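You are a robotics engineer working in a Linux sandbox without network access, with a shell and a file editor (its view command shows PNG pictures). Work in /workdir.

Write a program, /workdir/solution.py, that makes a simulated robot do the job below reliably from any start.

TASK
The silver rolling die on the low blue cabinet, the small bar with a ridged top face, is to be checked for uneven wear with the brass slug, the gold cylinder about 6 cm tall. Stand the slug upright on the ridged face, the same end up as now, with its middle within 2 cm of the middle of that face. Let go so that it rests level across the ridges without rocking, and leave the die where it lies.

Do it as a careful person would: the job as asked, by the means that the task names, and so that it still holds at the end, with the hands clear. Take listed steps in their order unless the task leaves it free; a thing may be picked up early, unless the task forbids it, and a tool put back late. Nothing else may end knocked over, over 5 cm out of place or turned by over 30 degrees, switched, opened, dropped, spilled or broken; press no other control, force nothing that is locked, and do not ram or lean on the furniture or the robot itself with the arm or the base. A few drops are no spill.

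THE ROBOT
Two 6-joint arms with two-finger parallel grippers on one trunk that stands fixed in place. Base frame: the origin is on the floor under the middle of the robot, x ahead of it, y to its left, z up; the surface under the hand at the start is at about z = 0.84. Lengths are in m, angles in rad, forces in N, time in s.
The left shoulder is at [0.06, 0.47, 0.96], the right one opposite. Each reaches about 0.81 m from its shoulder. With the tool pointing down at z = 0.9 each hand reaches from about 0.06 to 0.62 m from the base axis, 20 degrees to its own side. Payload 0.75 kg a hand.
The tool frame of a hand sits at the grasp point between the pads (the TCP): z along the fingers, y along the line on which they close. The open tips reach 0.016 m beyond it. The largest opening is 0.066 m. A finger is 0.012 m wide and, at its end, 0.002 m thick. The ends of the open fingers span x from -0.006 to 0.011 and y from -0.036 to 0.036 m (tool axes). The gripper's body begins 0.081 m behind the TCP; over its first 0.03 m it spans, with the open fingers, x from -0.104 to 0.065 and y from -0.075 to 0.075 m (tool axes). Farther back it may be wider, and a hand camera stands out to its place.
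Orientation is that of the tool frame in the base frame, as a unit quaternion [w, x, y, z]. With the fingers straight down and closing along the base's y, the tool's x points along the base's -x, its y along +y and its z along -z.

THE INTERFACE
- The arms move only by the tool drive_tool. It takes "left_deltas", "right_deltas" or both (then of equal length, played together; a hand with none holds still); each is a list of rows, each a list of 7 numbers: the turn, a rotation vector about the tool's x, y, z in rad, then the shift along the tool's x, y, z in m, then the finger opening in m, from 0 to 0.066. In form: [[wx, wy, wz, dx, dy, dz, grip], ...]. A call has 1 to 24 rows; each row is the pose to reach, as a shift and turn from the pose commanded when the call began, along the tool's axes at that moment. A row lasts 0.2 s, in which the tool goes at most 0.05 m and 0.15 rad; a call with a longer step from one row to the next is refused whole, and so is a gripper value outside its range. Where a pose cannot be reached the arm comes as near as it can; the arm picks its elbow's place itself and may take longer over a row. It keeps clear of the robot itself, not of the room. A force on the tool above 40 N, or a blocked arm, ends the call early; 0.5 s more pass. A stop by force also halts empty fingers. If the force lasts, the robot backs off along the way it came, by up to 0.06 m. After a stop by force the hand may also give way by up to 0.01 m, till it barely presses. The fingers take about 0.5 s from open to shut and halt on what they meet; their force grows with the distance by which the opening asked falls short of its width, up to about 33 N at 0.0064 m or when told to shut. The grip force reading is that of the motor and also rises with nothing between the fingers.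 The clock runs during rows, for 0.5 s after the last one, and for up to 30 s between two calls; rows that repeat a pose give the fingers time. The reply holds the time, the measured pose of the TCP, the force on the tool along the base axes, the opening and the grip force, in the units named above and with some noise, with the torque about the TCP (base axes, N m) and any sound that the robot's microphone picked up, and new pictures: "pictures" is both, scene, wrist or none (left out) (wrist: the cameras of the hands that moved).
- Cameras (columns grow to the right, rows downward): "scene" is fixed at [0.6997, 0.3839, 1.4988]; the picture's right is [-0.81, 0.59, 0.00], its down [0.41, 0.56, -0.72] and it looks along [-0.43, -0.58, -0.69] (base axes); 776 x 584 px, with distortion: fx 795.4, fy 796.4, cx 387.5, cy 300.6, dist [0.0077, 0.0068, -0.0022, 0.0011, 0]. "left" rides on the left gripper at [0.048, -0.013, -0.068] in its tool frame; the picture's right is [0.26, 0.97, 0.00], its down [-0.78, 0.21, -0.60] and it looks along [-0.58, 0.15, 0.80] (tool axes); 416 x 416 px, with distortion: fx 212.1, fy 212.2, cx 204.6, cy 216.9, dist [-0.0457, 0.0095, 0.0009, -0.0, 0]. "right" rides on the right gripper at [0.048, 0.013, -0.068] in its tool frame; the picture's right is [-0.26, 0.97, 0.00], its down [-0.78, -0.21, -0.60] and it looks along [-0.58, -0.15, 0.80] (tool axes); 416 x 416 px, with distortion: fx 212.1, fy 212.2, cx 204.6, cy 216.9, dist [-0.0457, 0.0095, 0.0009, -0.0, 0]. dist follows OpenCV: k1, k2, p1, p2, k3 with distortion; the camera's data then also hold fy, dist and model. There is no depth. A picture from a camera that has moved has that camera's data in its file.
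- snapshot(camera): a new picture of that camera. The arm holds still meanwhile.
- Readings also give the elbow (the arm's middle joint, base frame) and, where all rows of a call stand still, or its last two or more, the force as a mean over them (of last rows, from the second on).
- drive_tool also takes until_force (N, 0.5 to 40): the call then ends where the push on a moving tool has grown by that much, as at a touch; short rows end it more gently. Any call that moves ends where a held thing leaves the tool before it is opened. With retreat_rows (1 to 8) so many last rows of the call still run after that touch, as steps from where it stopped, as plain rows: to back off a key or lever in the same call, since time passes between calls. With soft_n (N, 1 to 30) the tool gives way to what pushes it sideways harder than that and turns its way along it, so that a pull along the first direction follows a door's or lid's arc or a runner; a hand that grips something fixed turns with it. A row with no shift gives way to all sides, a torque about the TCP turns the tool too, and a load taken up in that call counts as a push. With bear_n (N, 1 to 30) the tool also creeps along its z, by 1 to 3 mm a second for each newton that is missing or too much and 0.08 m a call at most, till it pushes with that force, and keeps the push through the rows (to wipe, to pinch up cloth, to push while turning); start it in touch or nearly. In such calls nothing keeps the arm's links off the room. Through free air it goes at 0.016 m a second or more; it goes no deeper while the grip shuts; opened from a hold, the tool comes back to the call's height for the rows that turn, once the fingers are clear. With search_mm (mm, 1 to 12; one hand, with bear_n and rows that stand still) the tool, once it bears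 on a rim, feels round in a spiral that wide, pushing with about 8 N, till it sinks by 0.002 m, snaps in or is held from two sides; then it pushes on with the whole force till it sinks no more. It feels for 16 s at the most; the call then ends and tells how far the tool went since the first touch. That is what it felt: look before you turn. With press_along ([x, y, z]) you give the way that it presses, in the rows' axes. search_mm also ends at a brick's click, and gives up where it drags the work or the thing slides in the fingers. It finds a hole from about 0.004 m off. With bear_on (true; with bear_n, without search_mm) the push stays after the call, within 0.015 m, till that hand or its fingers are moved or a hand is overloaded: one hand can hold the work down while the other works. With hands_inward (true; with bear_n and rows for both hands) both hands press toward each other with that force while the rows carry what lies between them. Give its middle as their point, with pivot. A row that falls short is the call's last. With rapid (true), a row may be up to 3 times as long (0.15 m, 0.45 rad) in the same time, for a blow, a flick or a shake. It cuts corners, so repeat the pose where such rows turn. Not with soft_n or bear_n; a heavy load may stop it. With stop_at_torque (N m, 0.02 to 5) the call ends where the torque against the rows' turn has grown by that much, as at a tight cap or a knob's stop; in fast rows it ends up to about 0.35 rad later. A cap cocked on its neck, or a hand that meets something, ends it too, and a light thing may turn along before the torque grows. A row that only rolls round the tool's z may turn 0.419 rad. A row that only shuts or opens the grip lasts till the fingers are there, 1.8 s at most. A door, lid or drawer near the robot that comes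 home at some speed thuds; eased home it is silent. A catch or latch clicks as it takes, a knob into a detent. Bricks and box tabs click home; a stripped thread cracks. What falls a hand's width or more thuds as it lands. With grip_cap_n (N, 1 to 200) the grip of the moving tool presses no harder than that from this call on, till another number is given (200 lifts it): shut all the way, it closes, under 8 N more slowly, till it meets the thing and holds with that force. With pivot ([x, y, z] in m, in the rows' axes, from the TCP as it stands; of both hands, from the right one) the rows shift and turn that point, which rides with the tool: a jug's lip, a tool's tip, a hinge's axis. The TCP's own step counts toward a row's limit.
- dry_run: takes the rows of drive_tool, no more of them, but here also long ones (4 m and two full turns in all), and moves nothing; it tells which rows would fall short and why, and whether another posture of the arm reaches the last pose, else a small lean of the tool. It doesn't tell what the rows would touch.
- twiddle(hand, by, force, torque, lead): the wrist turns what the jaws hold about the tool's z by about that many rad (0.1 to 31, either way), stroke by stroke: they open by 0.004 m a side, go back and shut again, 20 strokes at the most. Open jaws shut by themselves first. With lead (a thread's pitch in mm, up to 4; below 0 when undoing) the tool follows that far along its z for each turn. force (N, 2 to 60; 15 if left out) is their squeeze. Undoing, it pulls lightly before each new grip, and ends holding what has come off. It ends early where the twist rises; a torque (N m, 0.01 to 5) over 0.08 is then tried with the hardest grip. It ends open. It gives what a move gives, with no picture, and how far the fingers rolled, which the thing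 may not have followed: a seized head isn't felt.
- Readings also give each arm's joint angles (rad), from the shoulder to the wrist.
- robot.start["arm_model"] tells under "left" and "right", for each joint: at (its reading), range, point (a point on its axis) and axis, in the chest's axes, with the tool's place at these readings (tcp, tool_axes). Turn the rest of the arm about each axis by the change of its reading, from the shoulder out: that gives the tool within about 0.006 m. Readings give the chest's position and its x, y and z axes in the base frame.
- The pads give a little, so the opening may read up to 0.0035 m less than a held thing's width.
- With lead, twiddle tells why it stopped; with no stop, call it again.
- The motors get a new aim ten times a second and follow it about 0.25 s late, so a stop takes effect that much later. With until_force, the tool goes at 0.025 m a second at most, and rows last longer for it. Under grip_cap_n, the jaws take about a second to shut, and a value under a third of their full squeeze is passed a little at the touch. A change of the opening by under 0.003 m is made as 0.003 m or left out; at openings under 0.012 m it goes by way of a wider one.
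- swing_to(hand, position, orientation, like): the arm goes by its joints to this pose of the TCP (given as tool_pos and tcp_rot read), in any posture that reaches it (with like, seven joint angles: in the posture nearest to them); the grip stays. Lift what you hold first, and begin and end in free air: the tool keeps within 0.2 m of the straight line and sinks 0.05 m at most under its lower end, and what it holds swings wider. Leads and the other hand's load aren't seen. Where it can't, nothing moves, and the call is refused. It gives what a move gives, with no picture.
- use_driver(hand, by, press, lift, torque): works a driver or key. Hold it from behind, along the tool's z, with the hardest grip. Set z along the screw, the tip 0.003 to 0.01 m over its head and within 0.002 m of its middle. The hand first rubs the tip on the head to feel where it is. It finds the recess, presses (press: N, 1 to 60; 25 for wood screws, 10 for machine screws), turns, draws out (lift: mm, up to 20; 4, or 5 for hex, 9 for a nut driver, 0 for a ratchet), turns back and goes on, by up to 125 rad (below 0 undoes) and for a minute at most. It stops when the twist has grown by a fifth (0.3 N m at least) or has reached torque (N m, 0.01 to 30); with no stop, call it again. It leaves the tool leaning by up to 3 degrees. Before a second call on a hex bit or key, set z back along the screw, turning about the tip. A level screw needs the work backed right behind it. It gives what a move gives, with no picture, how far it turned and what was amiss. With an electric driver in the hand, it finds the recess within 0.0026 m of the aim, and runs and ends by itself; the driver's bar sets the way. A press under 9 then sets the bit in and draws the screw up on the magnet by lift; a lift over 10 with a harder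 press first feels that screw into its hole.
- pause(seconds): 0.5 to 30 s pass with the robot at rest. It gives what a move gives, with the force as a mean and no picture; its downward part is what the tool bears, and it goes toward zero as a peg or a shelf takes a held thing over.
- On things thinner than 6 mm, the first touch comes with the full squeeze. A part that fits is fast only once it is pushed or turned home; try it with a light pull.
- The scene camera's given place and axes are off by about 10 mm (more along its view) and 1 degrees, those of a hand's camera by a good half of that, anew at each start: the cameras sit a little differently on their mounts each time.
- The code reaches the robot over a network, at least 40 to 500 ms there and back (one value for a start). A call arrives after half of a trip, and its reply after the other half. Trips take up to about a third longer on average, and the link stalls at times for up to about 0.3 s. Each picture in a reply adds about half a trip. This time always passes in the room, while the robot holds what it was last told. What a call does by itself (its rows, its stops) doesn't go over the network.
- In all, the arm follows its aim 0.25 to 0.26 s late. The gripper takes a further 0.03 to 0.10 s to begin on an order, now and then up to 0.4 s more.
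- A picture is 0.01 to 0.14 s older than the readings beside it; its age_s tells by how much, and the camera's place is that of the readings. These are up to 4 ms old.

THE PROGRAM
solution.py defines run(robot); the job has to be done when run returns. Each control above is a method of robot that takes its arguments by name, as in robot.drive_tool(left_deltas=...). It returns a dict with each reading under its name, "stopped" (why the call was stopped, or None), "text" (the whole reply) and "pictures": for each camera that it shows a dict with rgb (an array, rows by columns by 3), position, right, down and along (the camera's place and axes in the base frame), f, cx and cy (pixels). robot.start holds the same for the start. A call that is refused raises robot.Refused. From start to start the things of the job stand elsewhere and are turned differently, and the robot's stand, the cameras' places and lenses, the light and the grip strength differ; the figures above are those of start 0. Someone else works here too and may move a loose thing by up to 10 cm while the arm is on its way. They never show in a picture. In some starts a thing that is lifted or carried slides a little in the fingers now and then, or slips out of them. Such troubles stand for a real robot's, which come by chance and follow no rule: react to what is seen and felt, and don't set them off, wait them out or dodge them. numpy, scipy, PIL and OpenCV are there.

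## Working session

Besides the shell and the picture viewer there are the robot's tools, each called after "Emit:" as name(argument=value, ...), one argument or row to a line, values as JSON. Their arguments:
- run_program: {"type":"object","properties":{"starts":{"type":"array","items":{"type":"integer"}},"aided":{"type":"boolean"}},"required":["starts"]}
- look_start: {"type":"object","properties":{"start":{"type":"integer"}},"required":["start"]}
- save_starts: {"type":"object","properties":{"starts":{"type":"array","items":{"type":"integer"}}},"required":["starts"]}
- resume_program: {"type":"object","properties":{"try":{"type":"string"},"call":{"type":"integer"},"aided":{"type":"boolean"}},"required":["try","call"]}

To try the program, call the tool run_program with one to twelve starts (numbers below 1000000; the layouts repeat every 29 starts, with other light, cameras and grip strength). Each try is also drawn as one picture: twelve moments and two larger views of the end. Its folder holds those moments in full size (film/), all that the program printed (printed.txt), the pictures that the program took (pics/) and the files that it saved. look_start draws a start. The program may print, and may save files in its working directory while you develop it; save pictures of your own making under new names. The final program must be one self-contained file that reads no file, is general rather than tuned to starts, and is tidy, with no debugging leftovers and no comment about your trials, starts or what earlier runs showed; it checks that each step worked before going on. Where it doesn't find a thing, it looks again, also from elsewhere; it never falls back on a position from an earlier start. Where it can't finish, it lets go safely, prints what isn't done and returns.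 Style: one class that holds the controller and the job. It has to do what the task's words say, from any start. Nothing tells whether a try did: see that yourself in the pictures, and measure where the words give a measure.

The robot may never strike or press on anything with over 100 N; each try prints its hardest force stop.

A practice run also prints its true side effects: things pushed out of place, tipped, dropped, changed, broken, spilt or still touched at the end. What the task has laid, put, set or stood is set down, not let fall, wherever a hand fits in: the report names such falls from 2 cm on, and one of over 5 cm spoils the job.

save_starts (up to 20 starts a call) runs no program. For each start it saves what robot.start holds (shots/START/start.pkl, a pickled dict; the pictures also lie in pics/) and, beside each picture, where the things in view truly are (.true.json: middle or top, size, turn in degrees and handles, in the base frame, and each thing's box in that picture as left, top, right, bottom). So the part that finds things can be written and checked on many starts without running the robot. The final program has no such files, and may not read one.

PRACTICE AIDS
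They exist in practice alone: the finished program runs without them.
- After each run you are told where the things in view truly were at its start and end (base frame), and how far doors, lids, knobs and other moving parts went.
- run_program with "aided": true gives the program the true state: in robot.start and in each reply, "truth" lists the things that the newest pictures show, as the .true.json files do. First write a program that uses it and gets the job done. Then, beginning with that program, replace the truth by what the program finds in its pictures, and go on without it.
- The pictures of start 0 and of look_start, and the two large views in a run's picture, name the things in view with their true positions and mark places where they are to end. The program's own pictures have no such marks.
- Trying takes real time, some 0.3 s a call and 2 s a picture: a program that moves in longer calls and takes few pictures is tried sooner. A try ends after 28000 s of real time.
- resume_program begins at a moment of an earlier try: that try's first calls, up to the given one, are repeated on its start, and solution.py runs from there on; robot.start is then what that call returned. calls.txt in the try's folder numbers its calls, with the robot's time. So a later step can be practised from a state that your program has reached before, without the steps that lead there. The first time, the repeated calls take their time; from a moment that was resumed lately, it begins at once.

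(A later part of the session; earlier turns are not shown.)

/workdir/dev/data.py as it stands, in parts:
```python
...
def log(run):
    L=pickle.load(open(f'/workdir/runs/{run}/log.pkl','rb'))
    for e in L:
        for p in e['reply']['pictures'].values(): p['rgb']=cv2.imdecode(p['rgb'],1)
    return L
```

View /workdir/dev/s.png

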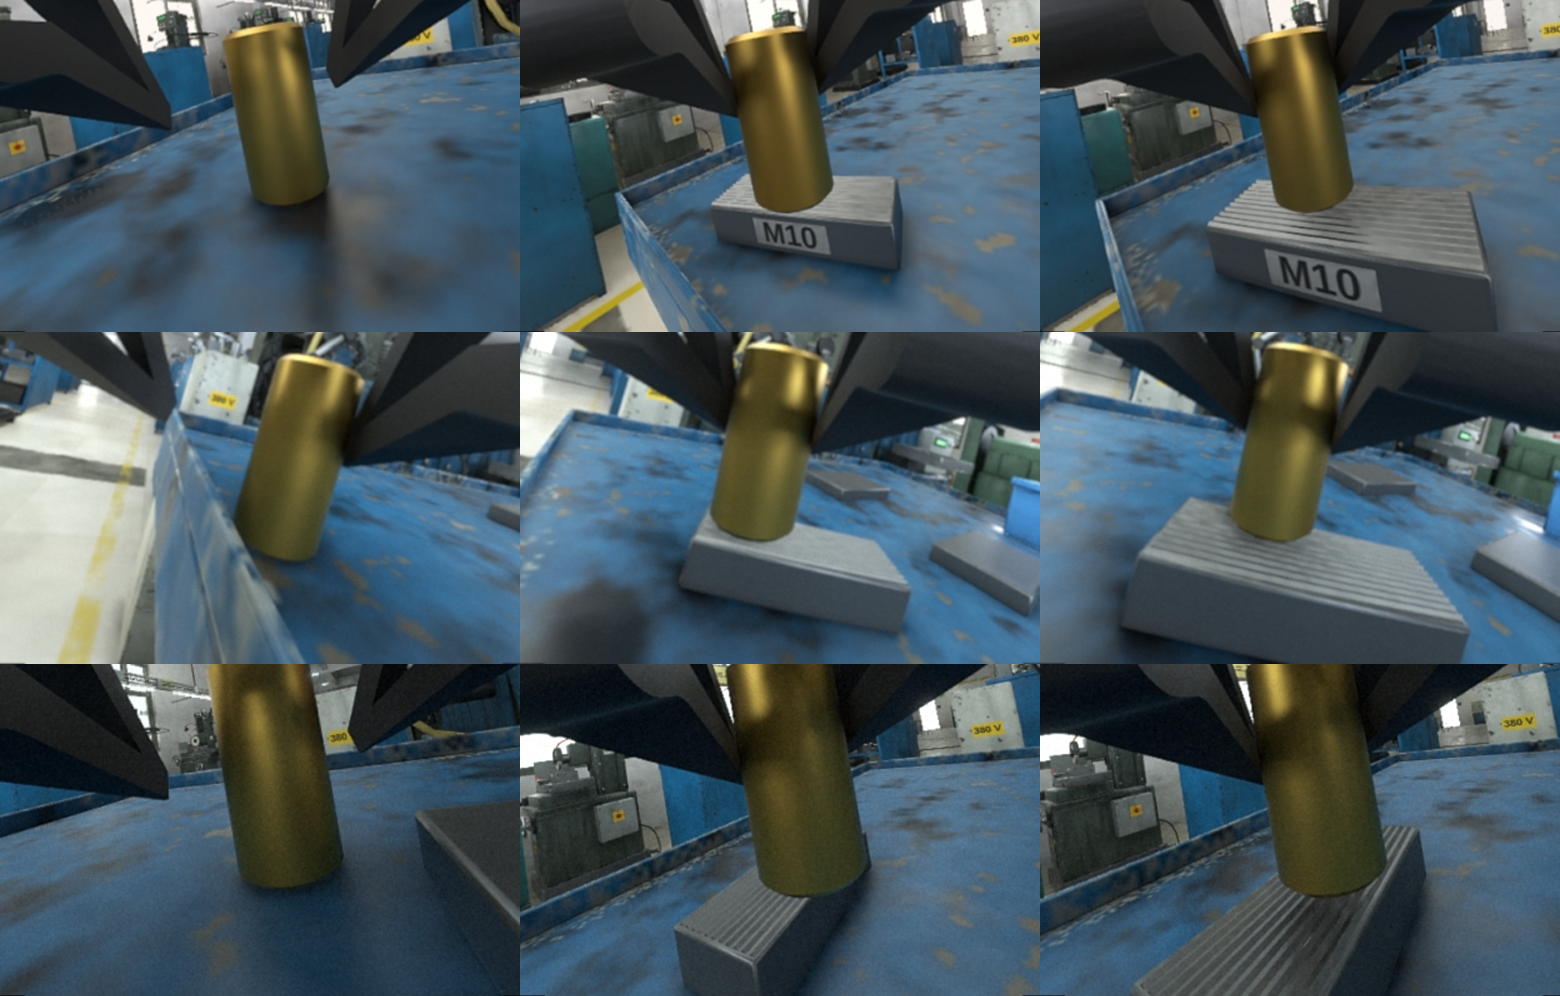

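```bash
cd /workdir; ls; ls dev runs; cat dev/aided2.py; cat dev/logwrap.py; cat dev/data.py
```

```text
dev
pics
runs
shots
solution.py
start0
dev:
aided1.py
aided2.py
c.png
crops.py
data.py
kin.py
logwrap.py
multi.py
ov.py
ov0.png
ov12.png
ov24.png
ov36.png
s.png
sheet.py
sysid.py

runs:
003_start0
004_start0
004_start1
005_start1
005_start14
005_start2
005_start3
005_start4
005_start5
006_start1
007_start34
007_start5
008_start1
008_start34
008_start4
008_start5
import cv2
import numpy as np
from scipy.spatial.transform import Rotation
UP=np.array([0,0,1.]); OPEN=0.066
def turn(axis,a): return Rotation.from_euler(axis,a).as_matrix()
class Job:
    def __init__(self, robot):
        self.robot=robot; self.reply=robot.start
        chest=np.array(robot.start['chest position']); axes=np.array(robot.start['chest axes']).T
        self.shoulder={}; self.links={}; self.command={}; self.sag={}
        self.grip={'left':OPEN,'right':OPEN}; self.loaded=False
        for h,m in robot.start['arm_model'].items():
            pts=np.array([m['point'][1],m['point'][3],m['point'][5],m['tcp']])@axes.T+chest
            self.shoulder[h]=pts[0]; self.links[h]=np.linalg.norm(np.diff(pts,axis=0),axis=1)
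            self.command[h]=self.tool(h); self.sag[h]=np.zeros(5)
    def tool(self,h):
        w,x,y,z=self.reply[h+'_tcp_rot']
        return np.array(self.reply[h+'_tool_pos']),Rotation.from_quat([x,y,z,w]).as_matrix()
    def outward(self,h,p):
        d=np.r_[(p[:3]-self.shoulder[h])[:2],0]; return d/np.linalg.norm(d)
    def radius(self,h,p): return np.hypot(*(p[:2]-self.shoulder[h][:2]))
    def pose_of(self,h,p,R):
        u=self.outward(h,p); M=turn('z',-np.arctan2(u[1],u[0]))@R
        tilt=np.arctan2(M[0,2],-M[2,2]); M=turn('y',tilt-np.pi)@M
        return np.r_[p,tilt,np.arctan2(M[1,0],M[0,0])]
    def pose(self,h): return self.pose_of(h,*self.tool(h))
    def joints(self,h,pose):
        a,b,c=self.links[h]; d=pose[:3]-self.shoulder[h]; tilt=pose[3]
        r=np.hypot(d[0],d[1])-c*np.sin(tilt); z=d[2]+c*np.cos(tilt)
        bend=np.arccos(np.clip((r*r+z*z-a*a-b*b)/(2*a*b),-1,0.99))
        lift=np.arctan2(z,r)+np.arctan2(b*np.sin(bend),a+b*np.cos(bend))
        return np.array([np.arctan2(d[1],d[0]),lift,bend,lift-bend-tilt+np.pi/2,pose[4]])
    def frame(self,h,q):
        el=np.array([q[1],q[1]-q[2],q[1]-q[2]-q[3]]); L=self.links[h]
        Y=turn('z',q[0])
        return self.shoulder[h]+Y@np.array([L@np.cos(el),0,L@np.sin(el)]),Y@turn('y',np.pi/2-el[2])@turn('z',q[4])
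    def play(self,h,pose):
        return np.array([3.5,4+26*self.radius(h,pose)+5*self.loaded,8.5,5.5,4])*1e-3
    def drive(self,h,frames,pictures='none'):
        p0,R0=self.command[h]; rows=[np.zeros(6)]
        for p,R in frames:
            row=np.r_[Rotation.from_matrix(R0.T@R).as_rotvec(),R0.T@(p-p0)]; last=rows[-1]
            n=int(1+max(np.linalg.norm((row-last)[:3])/0.13,np.linalg.norm((row-last)[3:])/0.045))
            rows+=[last+(row-last)*k/n for k in range(1,n+1)]
        rows=rows[1:25]
        self.reply=self.robot.drive_tool(**{h+'_deltas':[[*map(float,r),self.grip[h]] for r in rows]},pictures=pictures)
        if self.reply['stopped']: self.command[h]=self.tool(h); return False
        self.command[h]=(p0+R0@rows[-1][3:],R0@Rotation.from_rotvec(rows[-1][:3]).as_matrix()); return True
    def lead(self,h): return self.joints(h,self.pose_of(h,*self.command[h]))-self.joints(h,self.pose(h))
    def glide(self,h,goal,step,pictures='none'):
        start=self.pose(h); q=q0=self.joints(h,start); lead=self.lead(h); d=goal-start
        n=int(np.clip(np.ceil(max(np.linalg.norm(d[:3])/step,np.linalg.norm(d[3:])/0.09)),1,20))
        frames=[]
        for k in range(1,n+1):
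            pose=start+d*k/n; q1=self.joints(h,pose); dq=q1-q; q=q1; play=self.play(h,pose)
            lead=lead+np.clip(np.abs(dq)/0.002,0,1)*(self.sag[h]+np.sign(dq)*play-lead)
            frames.append(self.frame(h,q+lead))
        ok=self.drive(h,frames+frames[-1:]*(pictures!='none'),pictures)
        if ok:
            lead=self.lead(h); slid=(np.sign(dq)*(self.joints(h,self.pose(h))-q0)>0.004)&(np.abs(dq)>0.002)
            sag=np.where(slid,lead-np.sign(dq)*play,np.clip(self.sag[h],lead-play,lead+play))
            self.sag[h]=np.clip(sag,[-.01,-.005,-.02,-.02,-.01],[.01,.034,.02,.02,.01])
        e=self.pose(h)-goal
        print(f'{self.robot.tag:8s}','err',np.round(e[:3]*1e3,1),np.round(np.degrees(e[3:]),1),'F %.0f'%np.linalg.norm(self.reply[h+'_contact_force']),'w',self.reply[h+'_width'],'sag',np.round(self.sag[h]*1e3),'q',np.round(q[2:4],2),'q4',self.reply[h+'_joint angles'][4],'r %.3f'%self.radius(h,goal))
        return ok
    def move(self,h,goal,step,tol=0.003):
        for _ in range(3):
            self.glide(h,goal,step)
            if np.linalg.norm(self.pose(h)[:3]-goal[:3])<tol: break
    def hold(self,h,rows=1,pictures='none'): self.drive(h,[self.command[h]]*rows,pictures)
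    def swing(self,h,pose):
        p,R=self.frame(h,self.joints(h,pose)); x,y,z,w=Rotation.from_matrix(R).as_quat()
        self.reply=self.robot.swing_to(hand=h,position=p.tolist(),orientation=[float(v) for v in (w,x,y,z)],like=self.reply[h+'_joint angles'])
        self.command[h]=(p,R); print('swing',np.round((self.pose(h)-pose)*1e3,1),self.reply['time_s'],self.reply[h+'_joint angles'])
    def run(self):
        rb=self.robot; T=rb.truth
        a=np.array(T['brass slug']['centre']); b=np.array(T['rolling die']['centre'])
        h=min(('left','right'),key=lambda h:max(self.radius(h,a),self.radius(h,b))); o='left' if h=='right' else 'right'
        if abs(self.pose(o)[1])<0.4:
            rb.tag='park'; self.swing(o,np.array([0.31,self.shoulder[o][1],1.1,0,0]))
        far=max(self.radius(h,a),self.radius(h,b))
        for td in range(32,59):
            tilt=np.radians(td)
            if self.joints(h,np.r_[self.shoulder[h][:2]+[far,0],0.92,tilt,0])[2]>0.85: break
        print(h,'tilt',td)
        def P(p): return np.r_[p,tilt,0]
        def slug():
            a=np.array(T['brass slug']['centre']); return np.r_[a[:2],0.883],self.outward(h,a)
        g,u=slug(); rb.tag='high'; self.swing(h,P(g-0.11*u+0.11*UP)); self.hold(h,1,'both')
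        g,u=slug(); rb.tag='near'; self.glide(h,P(g-0.04*u+0.04*UP),0.02,'wrist')
        g,u=slug(); rb.tag='at'; self.move(h,P(g),0.008); self.hold(h,1,'wrist')
        rb.tag='shut'; self.grip[h]=0.; self.hold(h,3,'wrist')
        self.loaded=True; self.sag[h][1]+=0.018*self.radius(h,g)
        if self.radius(h,g)>0.665:
            rb.tag='draw'; v=np.array([1.,0,0])
            g=self.pose(h)[:3]-v*(self.radius(h,g)-0.66)/(u@v)
            self.glide(h,P(g),0.005,'wrist')
        rb.tag='lift'; self.move(h,P(g+0.043*UP),0.012,0.005); self.hold(h,1,'both')
        def die():
            b=np.array(T['rolling die']['centre']); return np.r_[b[:2],0.905],self.outward(h,b)
        t,u=die(); rb.tag='before'; self.move(h,P(t+0.021*UP-0.05*u),0.016,0.006); self.hold(h,1,'both')
        t,u=die(); rb.tag='over'; self.glide(h,P(t+0.015*UP-0.005*u),0.01,'wrist')
        s=T['brass slug']; t=self.pose(h)[:3]+np.r_[(t-s['centre'])[:2],0.862-s['foot_top_z'][0]]
        rb.tag='low'; self.glide(h,P(t+0.005*UP),0.004,'wrist')
        sag=self.sag[h].copy()
        rb.tag='touch'; self.glide(h,P(t-0.008*UP),0.003,'wrist')
        self.loaded=False; sag[1]-=0.018*self.radius(h,t); self.sag[h]=sag
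        rb.tag='relax'; self.drive(h,[self.frame(h,self.joints(h,self.pose(h))+sag)]); z=self.pose(h)
        rb.tag='open'; self.grip[h]=OPEN; self.hold(h,3,'wrist'); print('open moved',np.round((self.pose(h)-z)*1e3,1))
        p=self.pose(h)[:3]
        rb.tag='back'; self.glide(h,P(p-0.05*u+0.05*UP),0.01,'wrist')
        rb.tag='away'; self.glide(h,P(p-0.13*u+0.13*UP),0.025,'both')
        s=T['brass slug']; print('end',np.round((np.array(s['centre'])-T['rolling die']['centre'])*1e3),s['tilt'])
def run(robot): Job(robot).run()


# ---- development wrapper ----
import pickle as _pk, sys as _sys
class _Rec:
    def __init__(s, robot):
        s._r = robot; s.Refused = robot.Refused; s.start = robot.start; s.log = []; s.truth = {}; s.tag = 'start'
        s._add('start', {}, robot.start)
    def _add(s, name, kw, r):
        d = dict(r); d['pictures'] = {c: dict(p, rgb=cv2.imencode('.png', np.ascontiguousarray(p['rgb']))[1]) for c, p in (r.get('pictures') or {}).items()}
        f = _sys._getframe(2); st = []
        while f is not None:
            st.append(f.f_code.co_name); f = f.f_back
        s.log.append(dict(name=name, kw=kw, reply=d, tag=s.tag, stack=st))
        if d['pictures']:
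            for t in r.get('truth', []): s.truth[t['name']] = t
            t = [t for t in r.get('truth', []) if t['name'] in ('brass slug', 'rolling die')]
            if t: print('      #%d truth' % (len(s.log) - 1), *[(x['name'][-4:], x['centre'], x.get('tilt'), x.get('foot_top_z', [0])[0]) for x in t])
        if r.get('stopped'): print('      #%d STOP' % (len(s.log) - 1), r['stopped'][:150])
    def __getattr__(s, name):
        def call(**kw):
            r = getattr(s._r, name)(**kw); s._add(name, kw, r); return r
        return call
_run = run
def run(robot):
    rec = _Rec(robot); old = _sys.stdout; _sys.stdout = open('out.txt', 'w', buffering=1)
    try: _run(rec)
    finally:
        _sys.stdout = old; _pk.dump(rec.log, open('log.pkl', 'wb'))
        print(open('out.txt').read().strip().split('\n')[-1][:200])
import pickle,json,cv2,numpy as np,glob
def shots(s):
    d=pickle.load(open(f'/workdir/shots/{s}/start.pkl','rb'))
    th=json.load(open(f'/workdir/shots/{s}/pics/000_scene.true.json'))['things']
    return d,th
def log(run):
    L=pickle.load(open(f'/workdir/runs/{run}/log.pkl','rb'))
    for e in L:
        for p in e['reply']['pictures'].values(): p['rgb']=cv2.imdecode(p['rgb'],1)
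    return L
```

```bash
cd /workdir; cat dev/crops.py dev/sheet.py dev/multi.py; cat shots/0/pics/000_scene.true.json; python -c "
import sys; sys.path.insert(0,'dev')
from data import *
L=log('008_start1')
for i,e in enumerate(L): print(i,e['name'],e['tag'],list(e['reply']['pictures']), e['reply'].get('truth') and [t['name'] for t in e['reply']['truth']])
print(L[-1]['reply'].keys())
print(L[-1]['reply']['truth'])
"
```

```text
import pickle, json, numpy as np, cv2
rows=[]
for name in ['brass slug','rolling die']:
  ims=[]
  for s in [0,2,4,6,9,14,17,23,29,30,34,38]:
    im=cv2.imread(f'shots/{s}/pics/000_scene.png')
    im=cv2.copyMakeBorder(im,100,100,100,100,cv2.BORDER_CONSTANT)
    t=[t for t in json.load(open(f'shots/{s}/pics/000_scene.true.json'))['things'] if t['name']==name][0]
    b=t['box']; cx=(b[0]+b[2])//2+100; cy=(b[1]+b[3])//2+100
    c=cv2.resize(im[cy-62:cy+62,cx-62:cx+62],(248,248),interpolation=cv2.INTER_CUBIC)
    cv2.putText(c,str(s),(5,25),0,0.7,(0,0,255),2); ims.append(c)
  rows+= [np.hstack(ims[:6]),np.hstack(ims[6:])]
cv2.imwrite('dev/c.png',np.vstack(rows))
for s in range(29):
    th={t['name']:t for t in json.load(open(f'shots/{s}/pics/000_scene.true.json'))['things']}
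    a=np.array(th['brass slug']['centre'][:2]); b=np.array(th['rolling die']['centre'][:2])
    print(s, *[f"{n}: {np.linalg.norm(a-sh):.3f} {np.linalg.norm(b-sh):.3f}" for n,sh in (('L',(0.06,0.47)),('R',(0.06,-0.47)))], f'sep {np.linalg.norm(a-b):.3f}')
import sys, glob, cv2, numpy as np, os
d=sys.argv[1]; pat=sys.argv[2]; cols=int(sys.argv[3]) if len(sys.argv)>3 else 4
fs=sorted(f for p in pat.split(',') for f in glob.glob(f'{d}/pics/{p}.png'))
ims=[]
for f in fs:
    im=cv2.imread(f)
    if 'scene' not in f: im=im[::-1,::-1].copy()
    else: im=cv2.resize(im,(553,416),interpolation=cv2.INTER_AREA)
    cv2.putText(im,os.path.basename(f)[:-4],(5,20),0,0.6,(0,0,255),2); ims.append(im)
while len(ims)%cols: ims.append(np.zeros_like(ims[0]))
cv2.imwrite('dev/s.png',np.vstack([np.hstack(ims[i:i+cols]) for i in range(0,len(ims),cols)]))
import sys,pickle,cv2,numpy as np,glob,os
# usage: multi.py tags run1 run2 ...
tags=sys.argv[1].split(','); rows=[]
for run in sys.argv[2:]:
    log=pickle.load(open(f'runs/{run}/log.pkl','rb')); ims=[]
    for tg in tags:
        im=np.zeros((416,416,3),np.uint8)
        for n,tag,r in log:
            for c in r['pictures']:
                if tag==tg and c!='scene':
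                    im=cv2.imread(f'runs/{run}/pics/{n:03d}_{c}.png')[::-1,::-1].copy()
        cv2.putText(im,run+' '+tg,(5,20),0,0.6,(0,0,255),2); ims.append(im)
    rows.append(np.hstack(ims))
cv2.imwrite('dev/s.png',np.vstack(rows))
{"time_s": 0.0, "things": [{"name": "brass slug", "centre": [0.58, 0.033, 0.87], "size": [0.03, 0.029, 0.06], "yaw": 121.0, "tilt": 0, "foot_top_z": [0.84, 0.9], "box": [250, 516, 293, 581]}, {"name": "rolling die", "centre": [0.406, -0.091, 0.851], "size": [0.1, 0.04, 0.022], "yaw": -80.0, "tilt": 0, "foot_top_z": [0.84, 0.862], "box": [314, 344, 406, 426]}, {"name": "steel plate", "centre": [0.326, -0.175, 0.847], "size": [0.11, 0.06, 0.014], "yaw": -86.0, "tilt": 0, "foot_top_z": [0.84, 0.854], "box": [327, 272, 426, 353]}, {"name": "steel plate", "centre": [0.487, -0.173, 0.847], "size": [0.11, 0.06, 0.014], "yaw": -84.0, "tilt": 0, "foot_top_z": [0.84, 0.854], "box": [203, 328, 307, 421]}, {"name": "M10 screw blank", "centre": [0.385, -0.377, 0.868], "size": [0.016, 0.016, 0.05], "yaw": -90.0, "tilt": 0, "foot_top_z": [0.843, 0.893], "box": [239, 209, 247, 216]}, {"name": "M10 screw blank", "centre": [0.46, -0.377, 0.868], "size": [0.016, 0.016, 0.05], "yaw": -90.0, "tilt": 0, "foot_top_z": [0.843, 0.893], "box": [184, 231, 192, 238]}, {"name": "M10 screw blank", "centre": [0.385, -0.433, 0.868], "size": [0.016, 0.016, 0.05], "yaw": -90.0, "tilt": 0, "foot_top_z": [0.843, 0.893], "box": [219, 188, 234, 223]}, {"name": "parts bin", "centre": [0.46, -0.405, 0.877], "size": [0.13, 0.26, 0.075], "yaw": -90.0, "tilt": 0, "foot_top_z": [0.84, 0.915], "box": [45, 146, 300, 326]}, {"name": "M10 screw blank", "centre": [0.46, -0.433, 0.868], "size": [0.016, 0.016, 0.05], "yaw": -90.0, "tilt": 0, "foot_top_z": [0.843, 0.893], "box": [164, 208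, 182, 244]}, {"name": "M10 screw blank", "centre": [0.535, -0.377, 0.868], "size": [0.016, 0.016, 0.05], "yaw": -90.0, "tilt": 0, "foot_top_z": [0.843, 0.893], "box": [124, 254, 134, 261]}, {"name": "M10 screw blank", "centre": [0.535, -0.433, 0.868], "size": [0.016, 0.016, 0.05], "yaw": -90.0, "tilt": 0, "foot_top_z": [0.843, 0.893], "box": [107, 230, 126, 266]}]}0 start start ['scene', 'right', 'left'] ['brass slug', 'rolling die', 'steel plate', 'steel plate', 'M10 screw blank', 'M10 screw blank', 'parts bin', 'M10 screw blank', 'M10 screw blank', 'roller cabinet dies drawer']
1 swing_to park [] ['brass slug', 'rolling die', 'steel plate', 'steel plate', 'M10 screw blank', 'M10 screw blank', 'parts bin', 'M10 screw blank', 'M10 screw blank', 'roller cabinet dies drawer']
2 swing_to high [] ['brass slug', 'rolling die', 'steel plate', 'steel plate', 'M10 screw blank', 'roller cabinet dies drawer', 'M10 screw blank', 'parts bin', 'M10 screw blank', 'M10 screw blank']
3 drive_tool high ['scene', 'right'] ['brass slug', 'rolling die', 'steel plate', 'steel plate', 'roller cabinet dies drawer']
4 drive_tool near ['right'] ['brass slug', 'rolling die', 'steel plate', 'steel plate', 'roller cabinet dies drawer']
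5 drive_tool at [] ['brass slug', 'rolling die', 'steel plate', 'steel plate', 'roller cabinet dies drawer']
6 drive_tool at ['right'] ['brass slug', 'rolling die', 'steel plate', 'steel plate', 'roller cabinet dies drawer']
7 drive_tool shut ['right'] ['brass slug', 'rolling die', 'steel plate', 'steel plate', 'roller cabinet dies drawer']
8 drive_tool draw ['right'] ['brass slug', 'rolling die', 'steel plate', 'steel plate', 'roller cabinet dies drawer']
9 drive_tool lift [] ['brass slug', 'rolling die', 'steel plate', 'steel plate', 'roller cabinet dies drawer']
10 drive_tool lift ['scene', 'right'] ['brass slug', 'rolling die', 'steel plate', 'steel plate', 'roller cabinet dies drawer']
11 drive_tool before [] ['brass slug', 'rolling die', 'steel plate', 'steel plate', 'roller cabinet dies drawer']
12 drive_tool before ['scene', 'right'] ['brass slug', 'rolling die', 'steel plate', 'steel plate', 'roller cabinet dies drawer']
13 drive_tool over ['right'] ['brass slug', 'rolling die', 'steel plate', 'steel plate', 'roller cabinet dies drawer']
14 drive_tool low ['right'] ['brass slug', 'rolling die', 'steel plate', 'steel plate', 'roller cabinet dies drawer']
15 drive_tool touch ['right'] ['brass slug', 'rolling die', 'steel plate', 'steel plate', 'roller cabinet dies drawer']
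16 drive_tool relax [] ['brass slug', 'rolling die', 'steel plate', 'steel plate', 'roller cabinet dies drawer']
17 drive_tool open ['right'] ['brass slug', 'rolling die', 'steel plate', 'steel plate', 'roller cabinet dies drawer']
18 drive_tool back ['right'] ['brass slug', 'rolling die', 'steel plate', 'steel plate', 'roller cabinet dies drawer']
19 drive_tool away ['scene', 'right'] ['brass slug', 'rolling die', 'steel plate', 'steel plate', 'roller cabinet dies drawer']
dict_keys(['stopped', 'text', 'time_s', 'left_tool_pos', 'left_tcp_rot', 'left_contact_force', 'left_ft_torque', 'left_width', 'left_grip_force', 'left_joint angles', 'left_elbow', 'right_tool_pos', 'right_tcp_rot', 'right_contact_force', 'right_ft_torque', 'right_width', 'right_grip_force', 'right_joint angles', 'right_elbow', "right joints allow a turn about the tool's z of", 'chest position', 'chest axes', 'truth', 'pictures'])
[{'name': 'brass slug', 'centre': [0.355, -0.057, 0.892], 'size': [0.03, 0.029, 0.06], 'yaw': 159.0, 'tilt': 0, 'foot_top_z': [0.862, 0.922]}, {'name': 'rolling die', 'centre': [0.354, -0.061, 0.851], 'size': [0.1, 0.04, 0.022], 'yaw': -68.0, 'tilt': 0, 'foot_top_z': [0.84, 0.862]}, {'name': 'steel plate', 'centre': [0.326, -0.225, 0.847], 'size': [0.11, 0.06, 0.014], 'yaw': -86.0, 'tilt': 0, 'foot_top_z': [0.84, 0.854]}, {'name': 'steel plate', 'centre': [0.487, -0.223, 0.847], 'size': [0.11, 0.06, 0.014], 'yaw': -84.0, 'tilt': 0, 'foot_top_z': [0.84, 0.854]}, {'name': 'roller cabinet dies drawer', 'centre': [0.468, -0.303, 0.69], 'handles': [[0.256, -0.303, 0.719]], 'moves': 'slides', 'axis': [-1.0, 0.0, 0.0], 'now': 0.0, 'shut_open': [0.0, 0.36]}]
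```

View /workdir/dev/ov0.png

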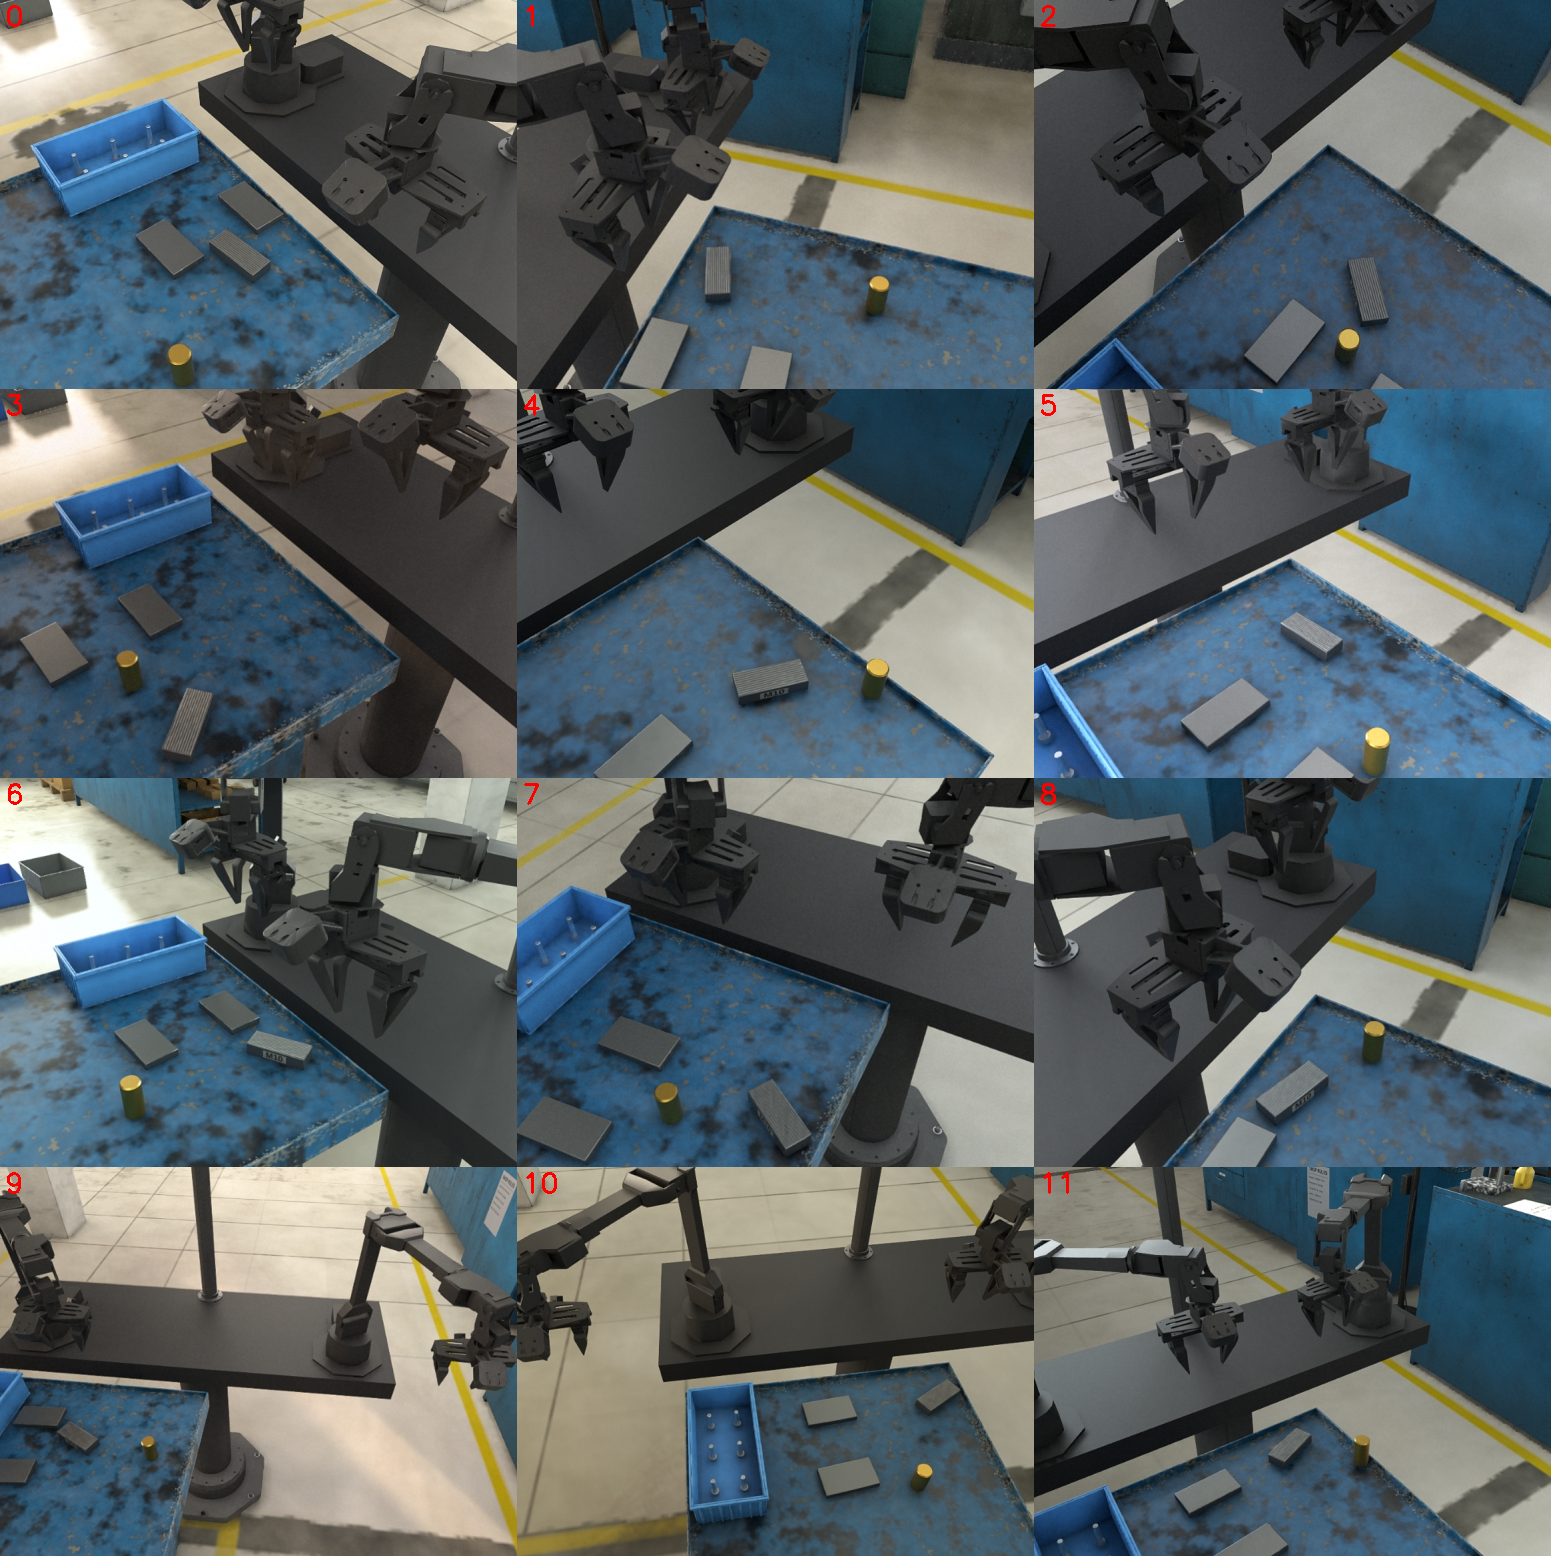

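```bash
cd /workdir; sed -e "s/rb.tag='park'; self.swing(o,np.array(\[0.31,self.shoulder\[o\]\[1\],1.1,0,0\]))/rb.tag='park'; self.glide(o,np.array([0.31,self.shoulder[o][1],1.1,0,0]),0.04)/" -e "s/rb.tag='high'; self.swing(h,P(g-0.11\*u+0.11\*UP)); self.hold(h,1,'both')/rb.tag='high'; self.glide(h,P(g-0.11*u+0.11*UP),0.035,'both')/" dev/aided2.py > dev/aided3.py; diff dev/aided2.py dev/aided3.py; sed -i "s/self.command\[h\]=self.tool(h); self.sag\[h\]=np.zeros(5)/self.command[h]=self.tool(h); self.sag[h]=np.array([0,0.008,0,0,0.])/" dev/aided3.py; cat dev/aided3.py dev/logwrap.py > solution.py
```

```text
80c80
<             rb.tag='park'; self.swing(o,np.array([0.31,self.shoulder[o][1],1.1,0,0]))
---
>             rb.tag='park'; self.glide(o,np.array([0.31,self.shoulder[o][1],1.1,0,0]),0.04)
89c89
<         g,u=slug(); rb.tag='high'; self.swing(h,P(g-0.11*u+0.11*UP)); self.hold(h,1,'both')
---
>         g,u=slug(); rb.tag='high'; self.glide(h,P(g-0.11*u+0.11*UP),0.035,'both')
```

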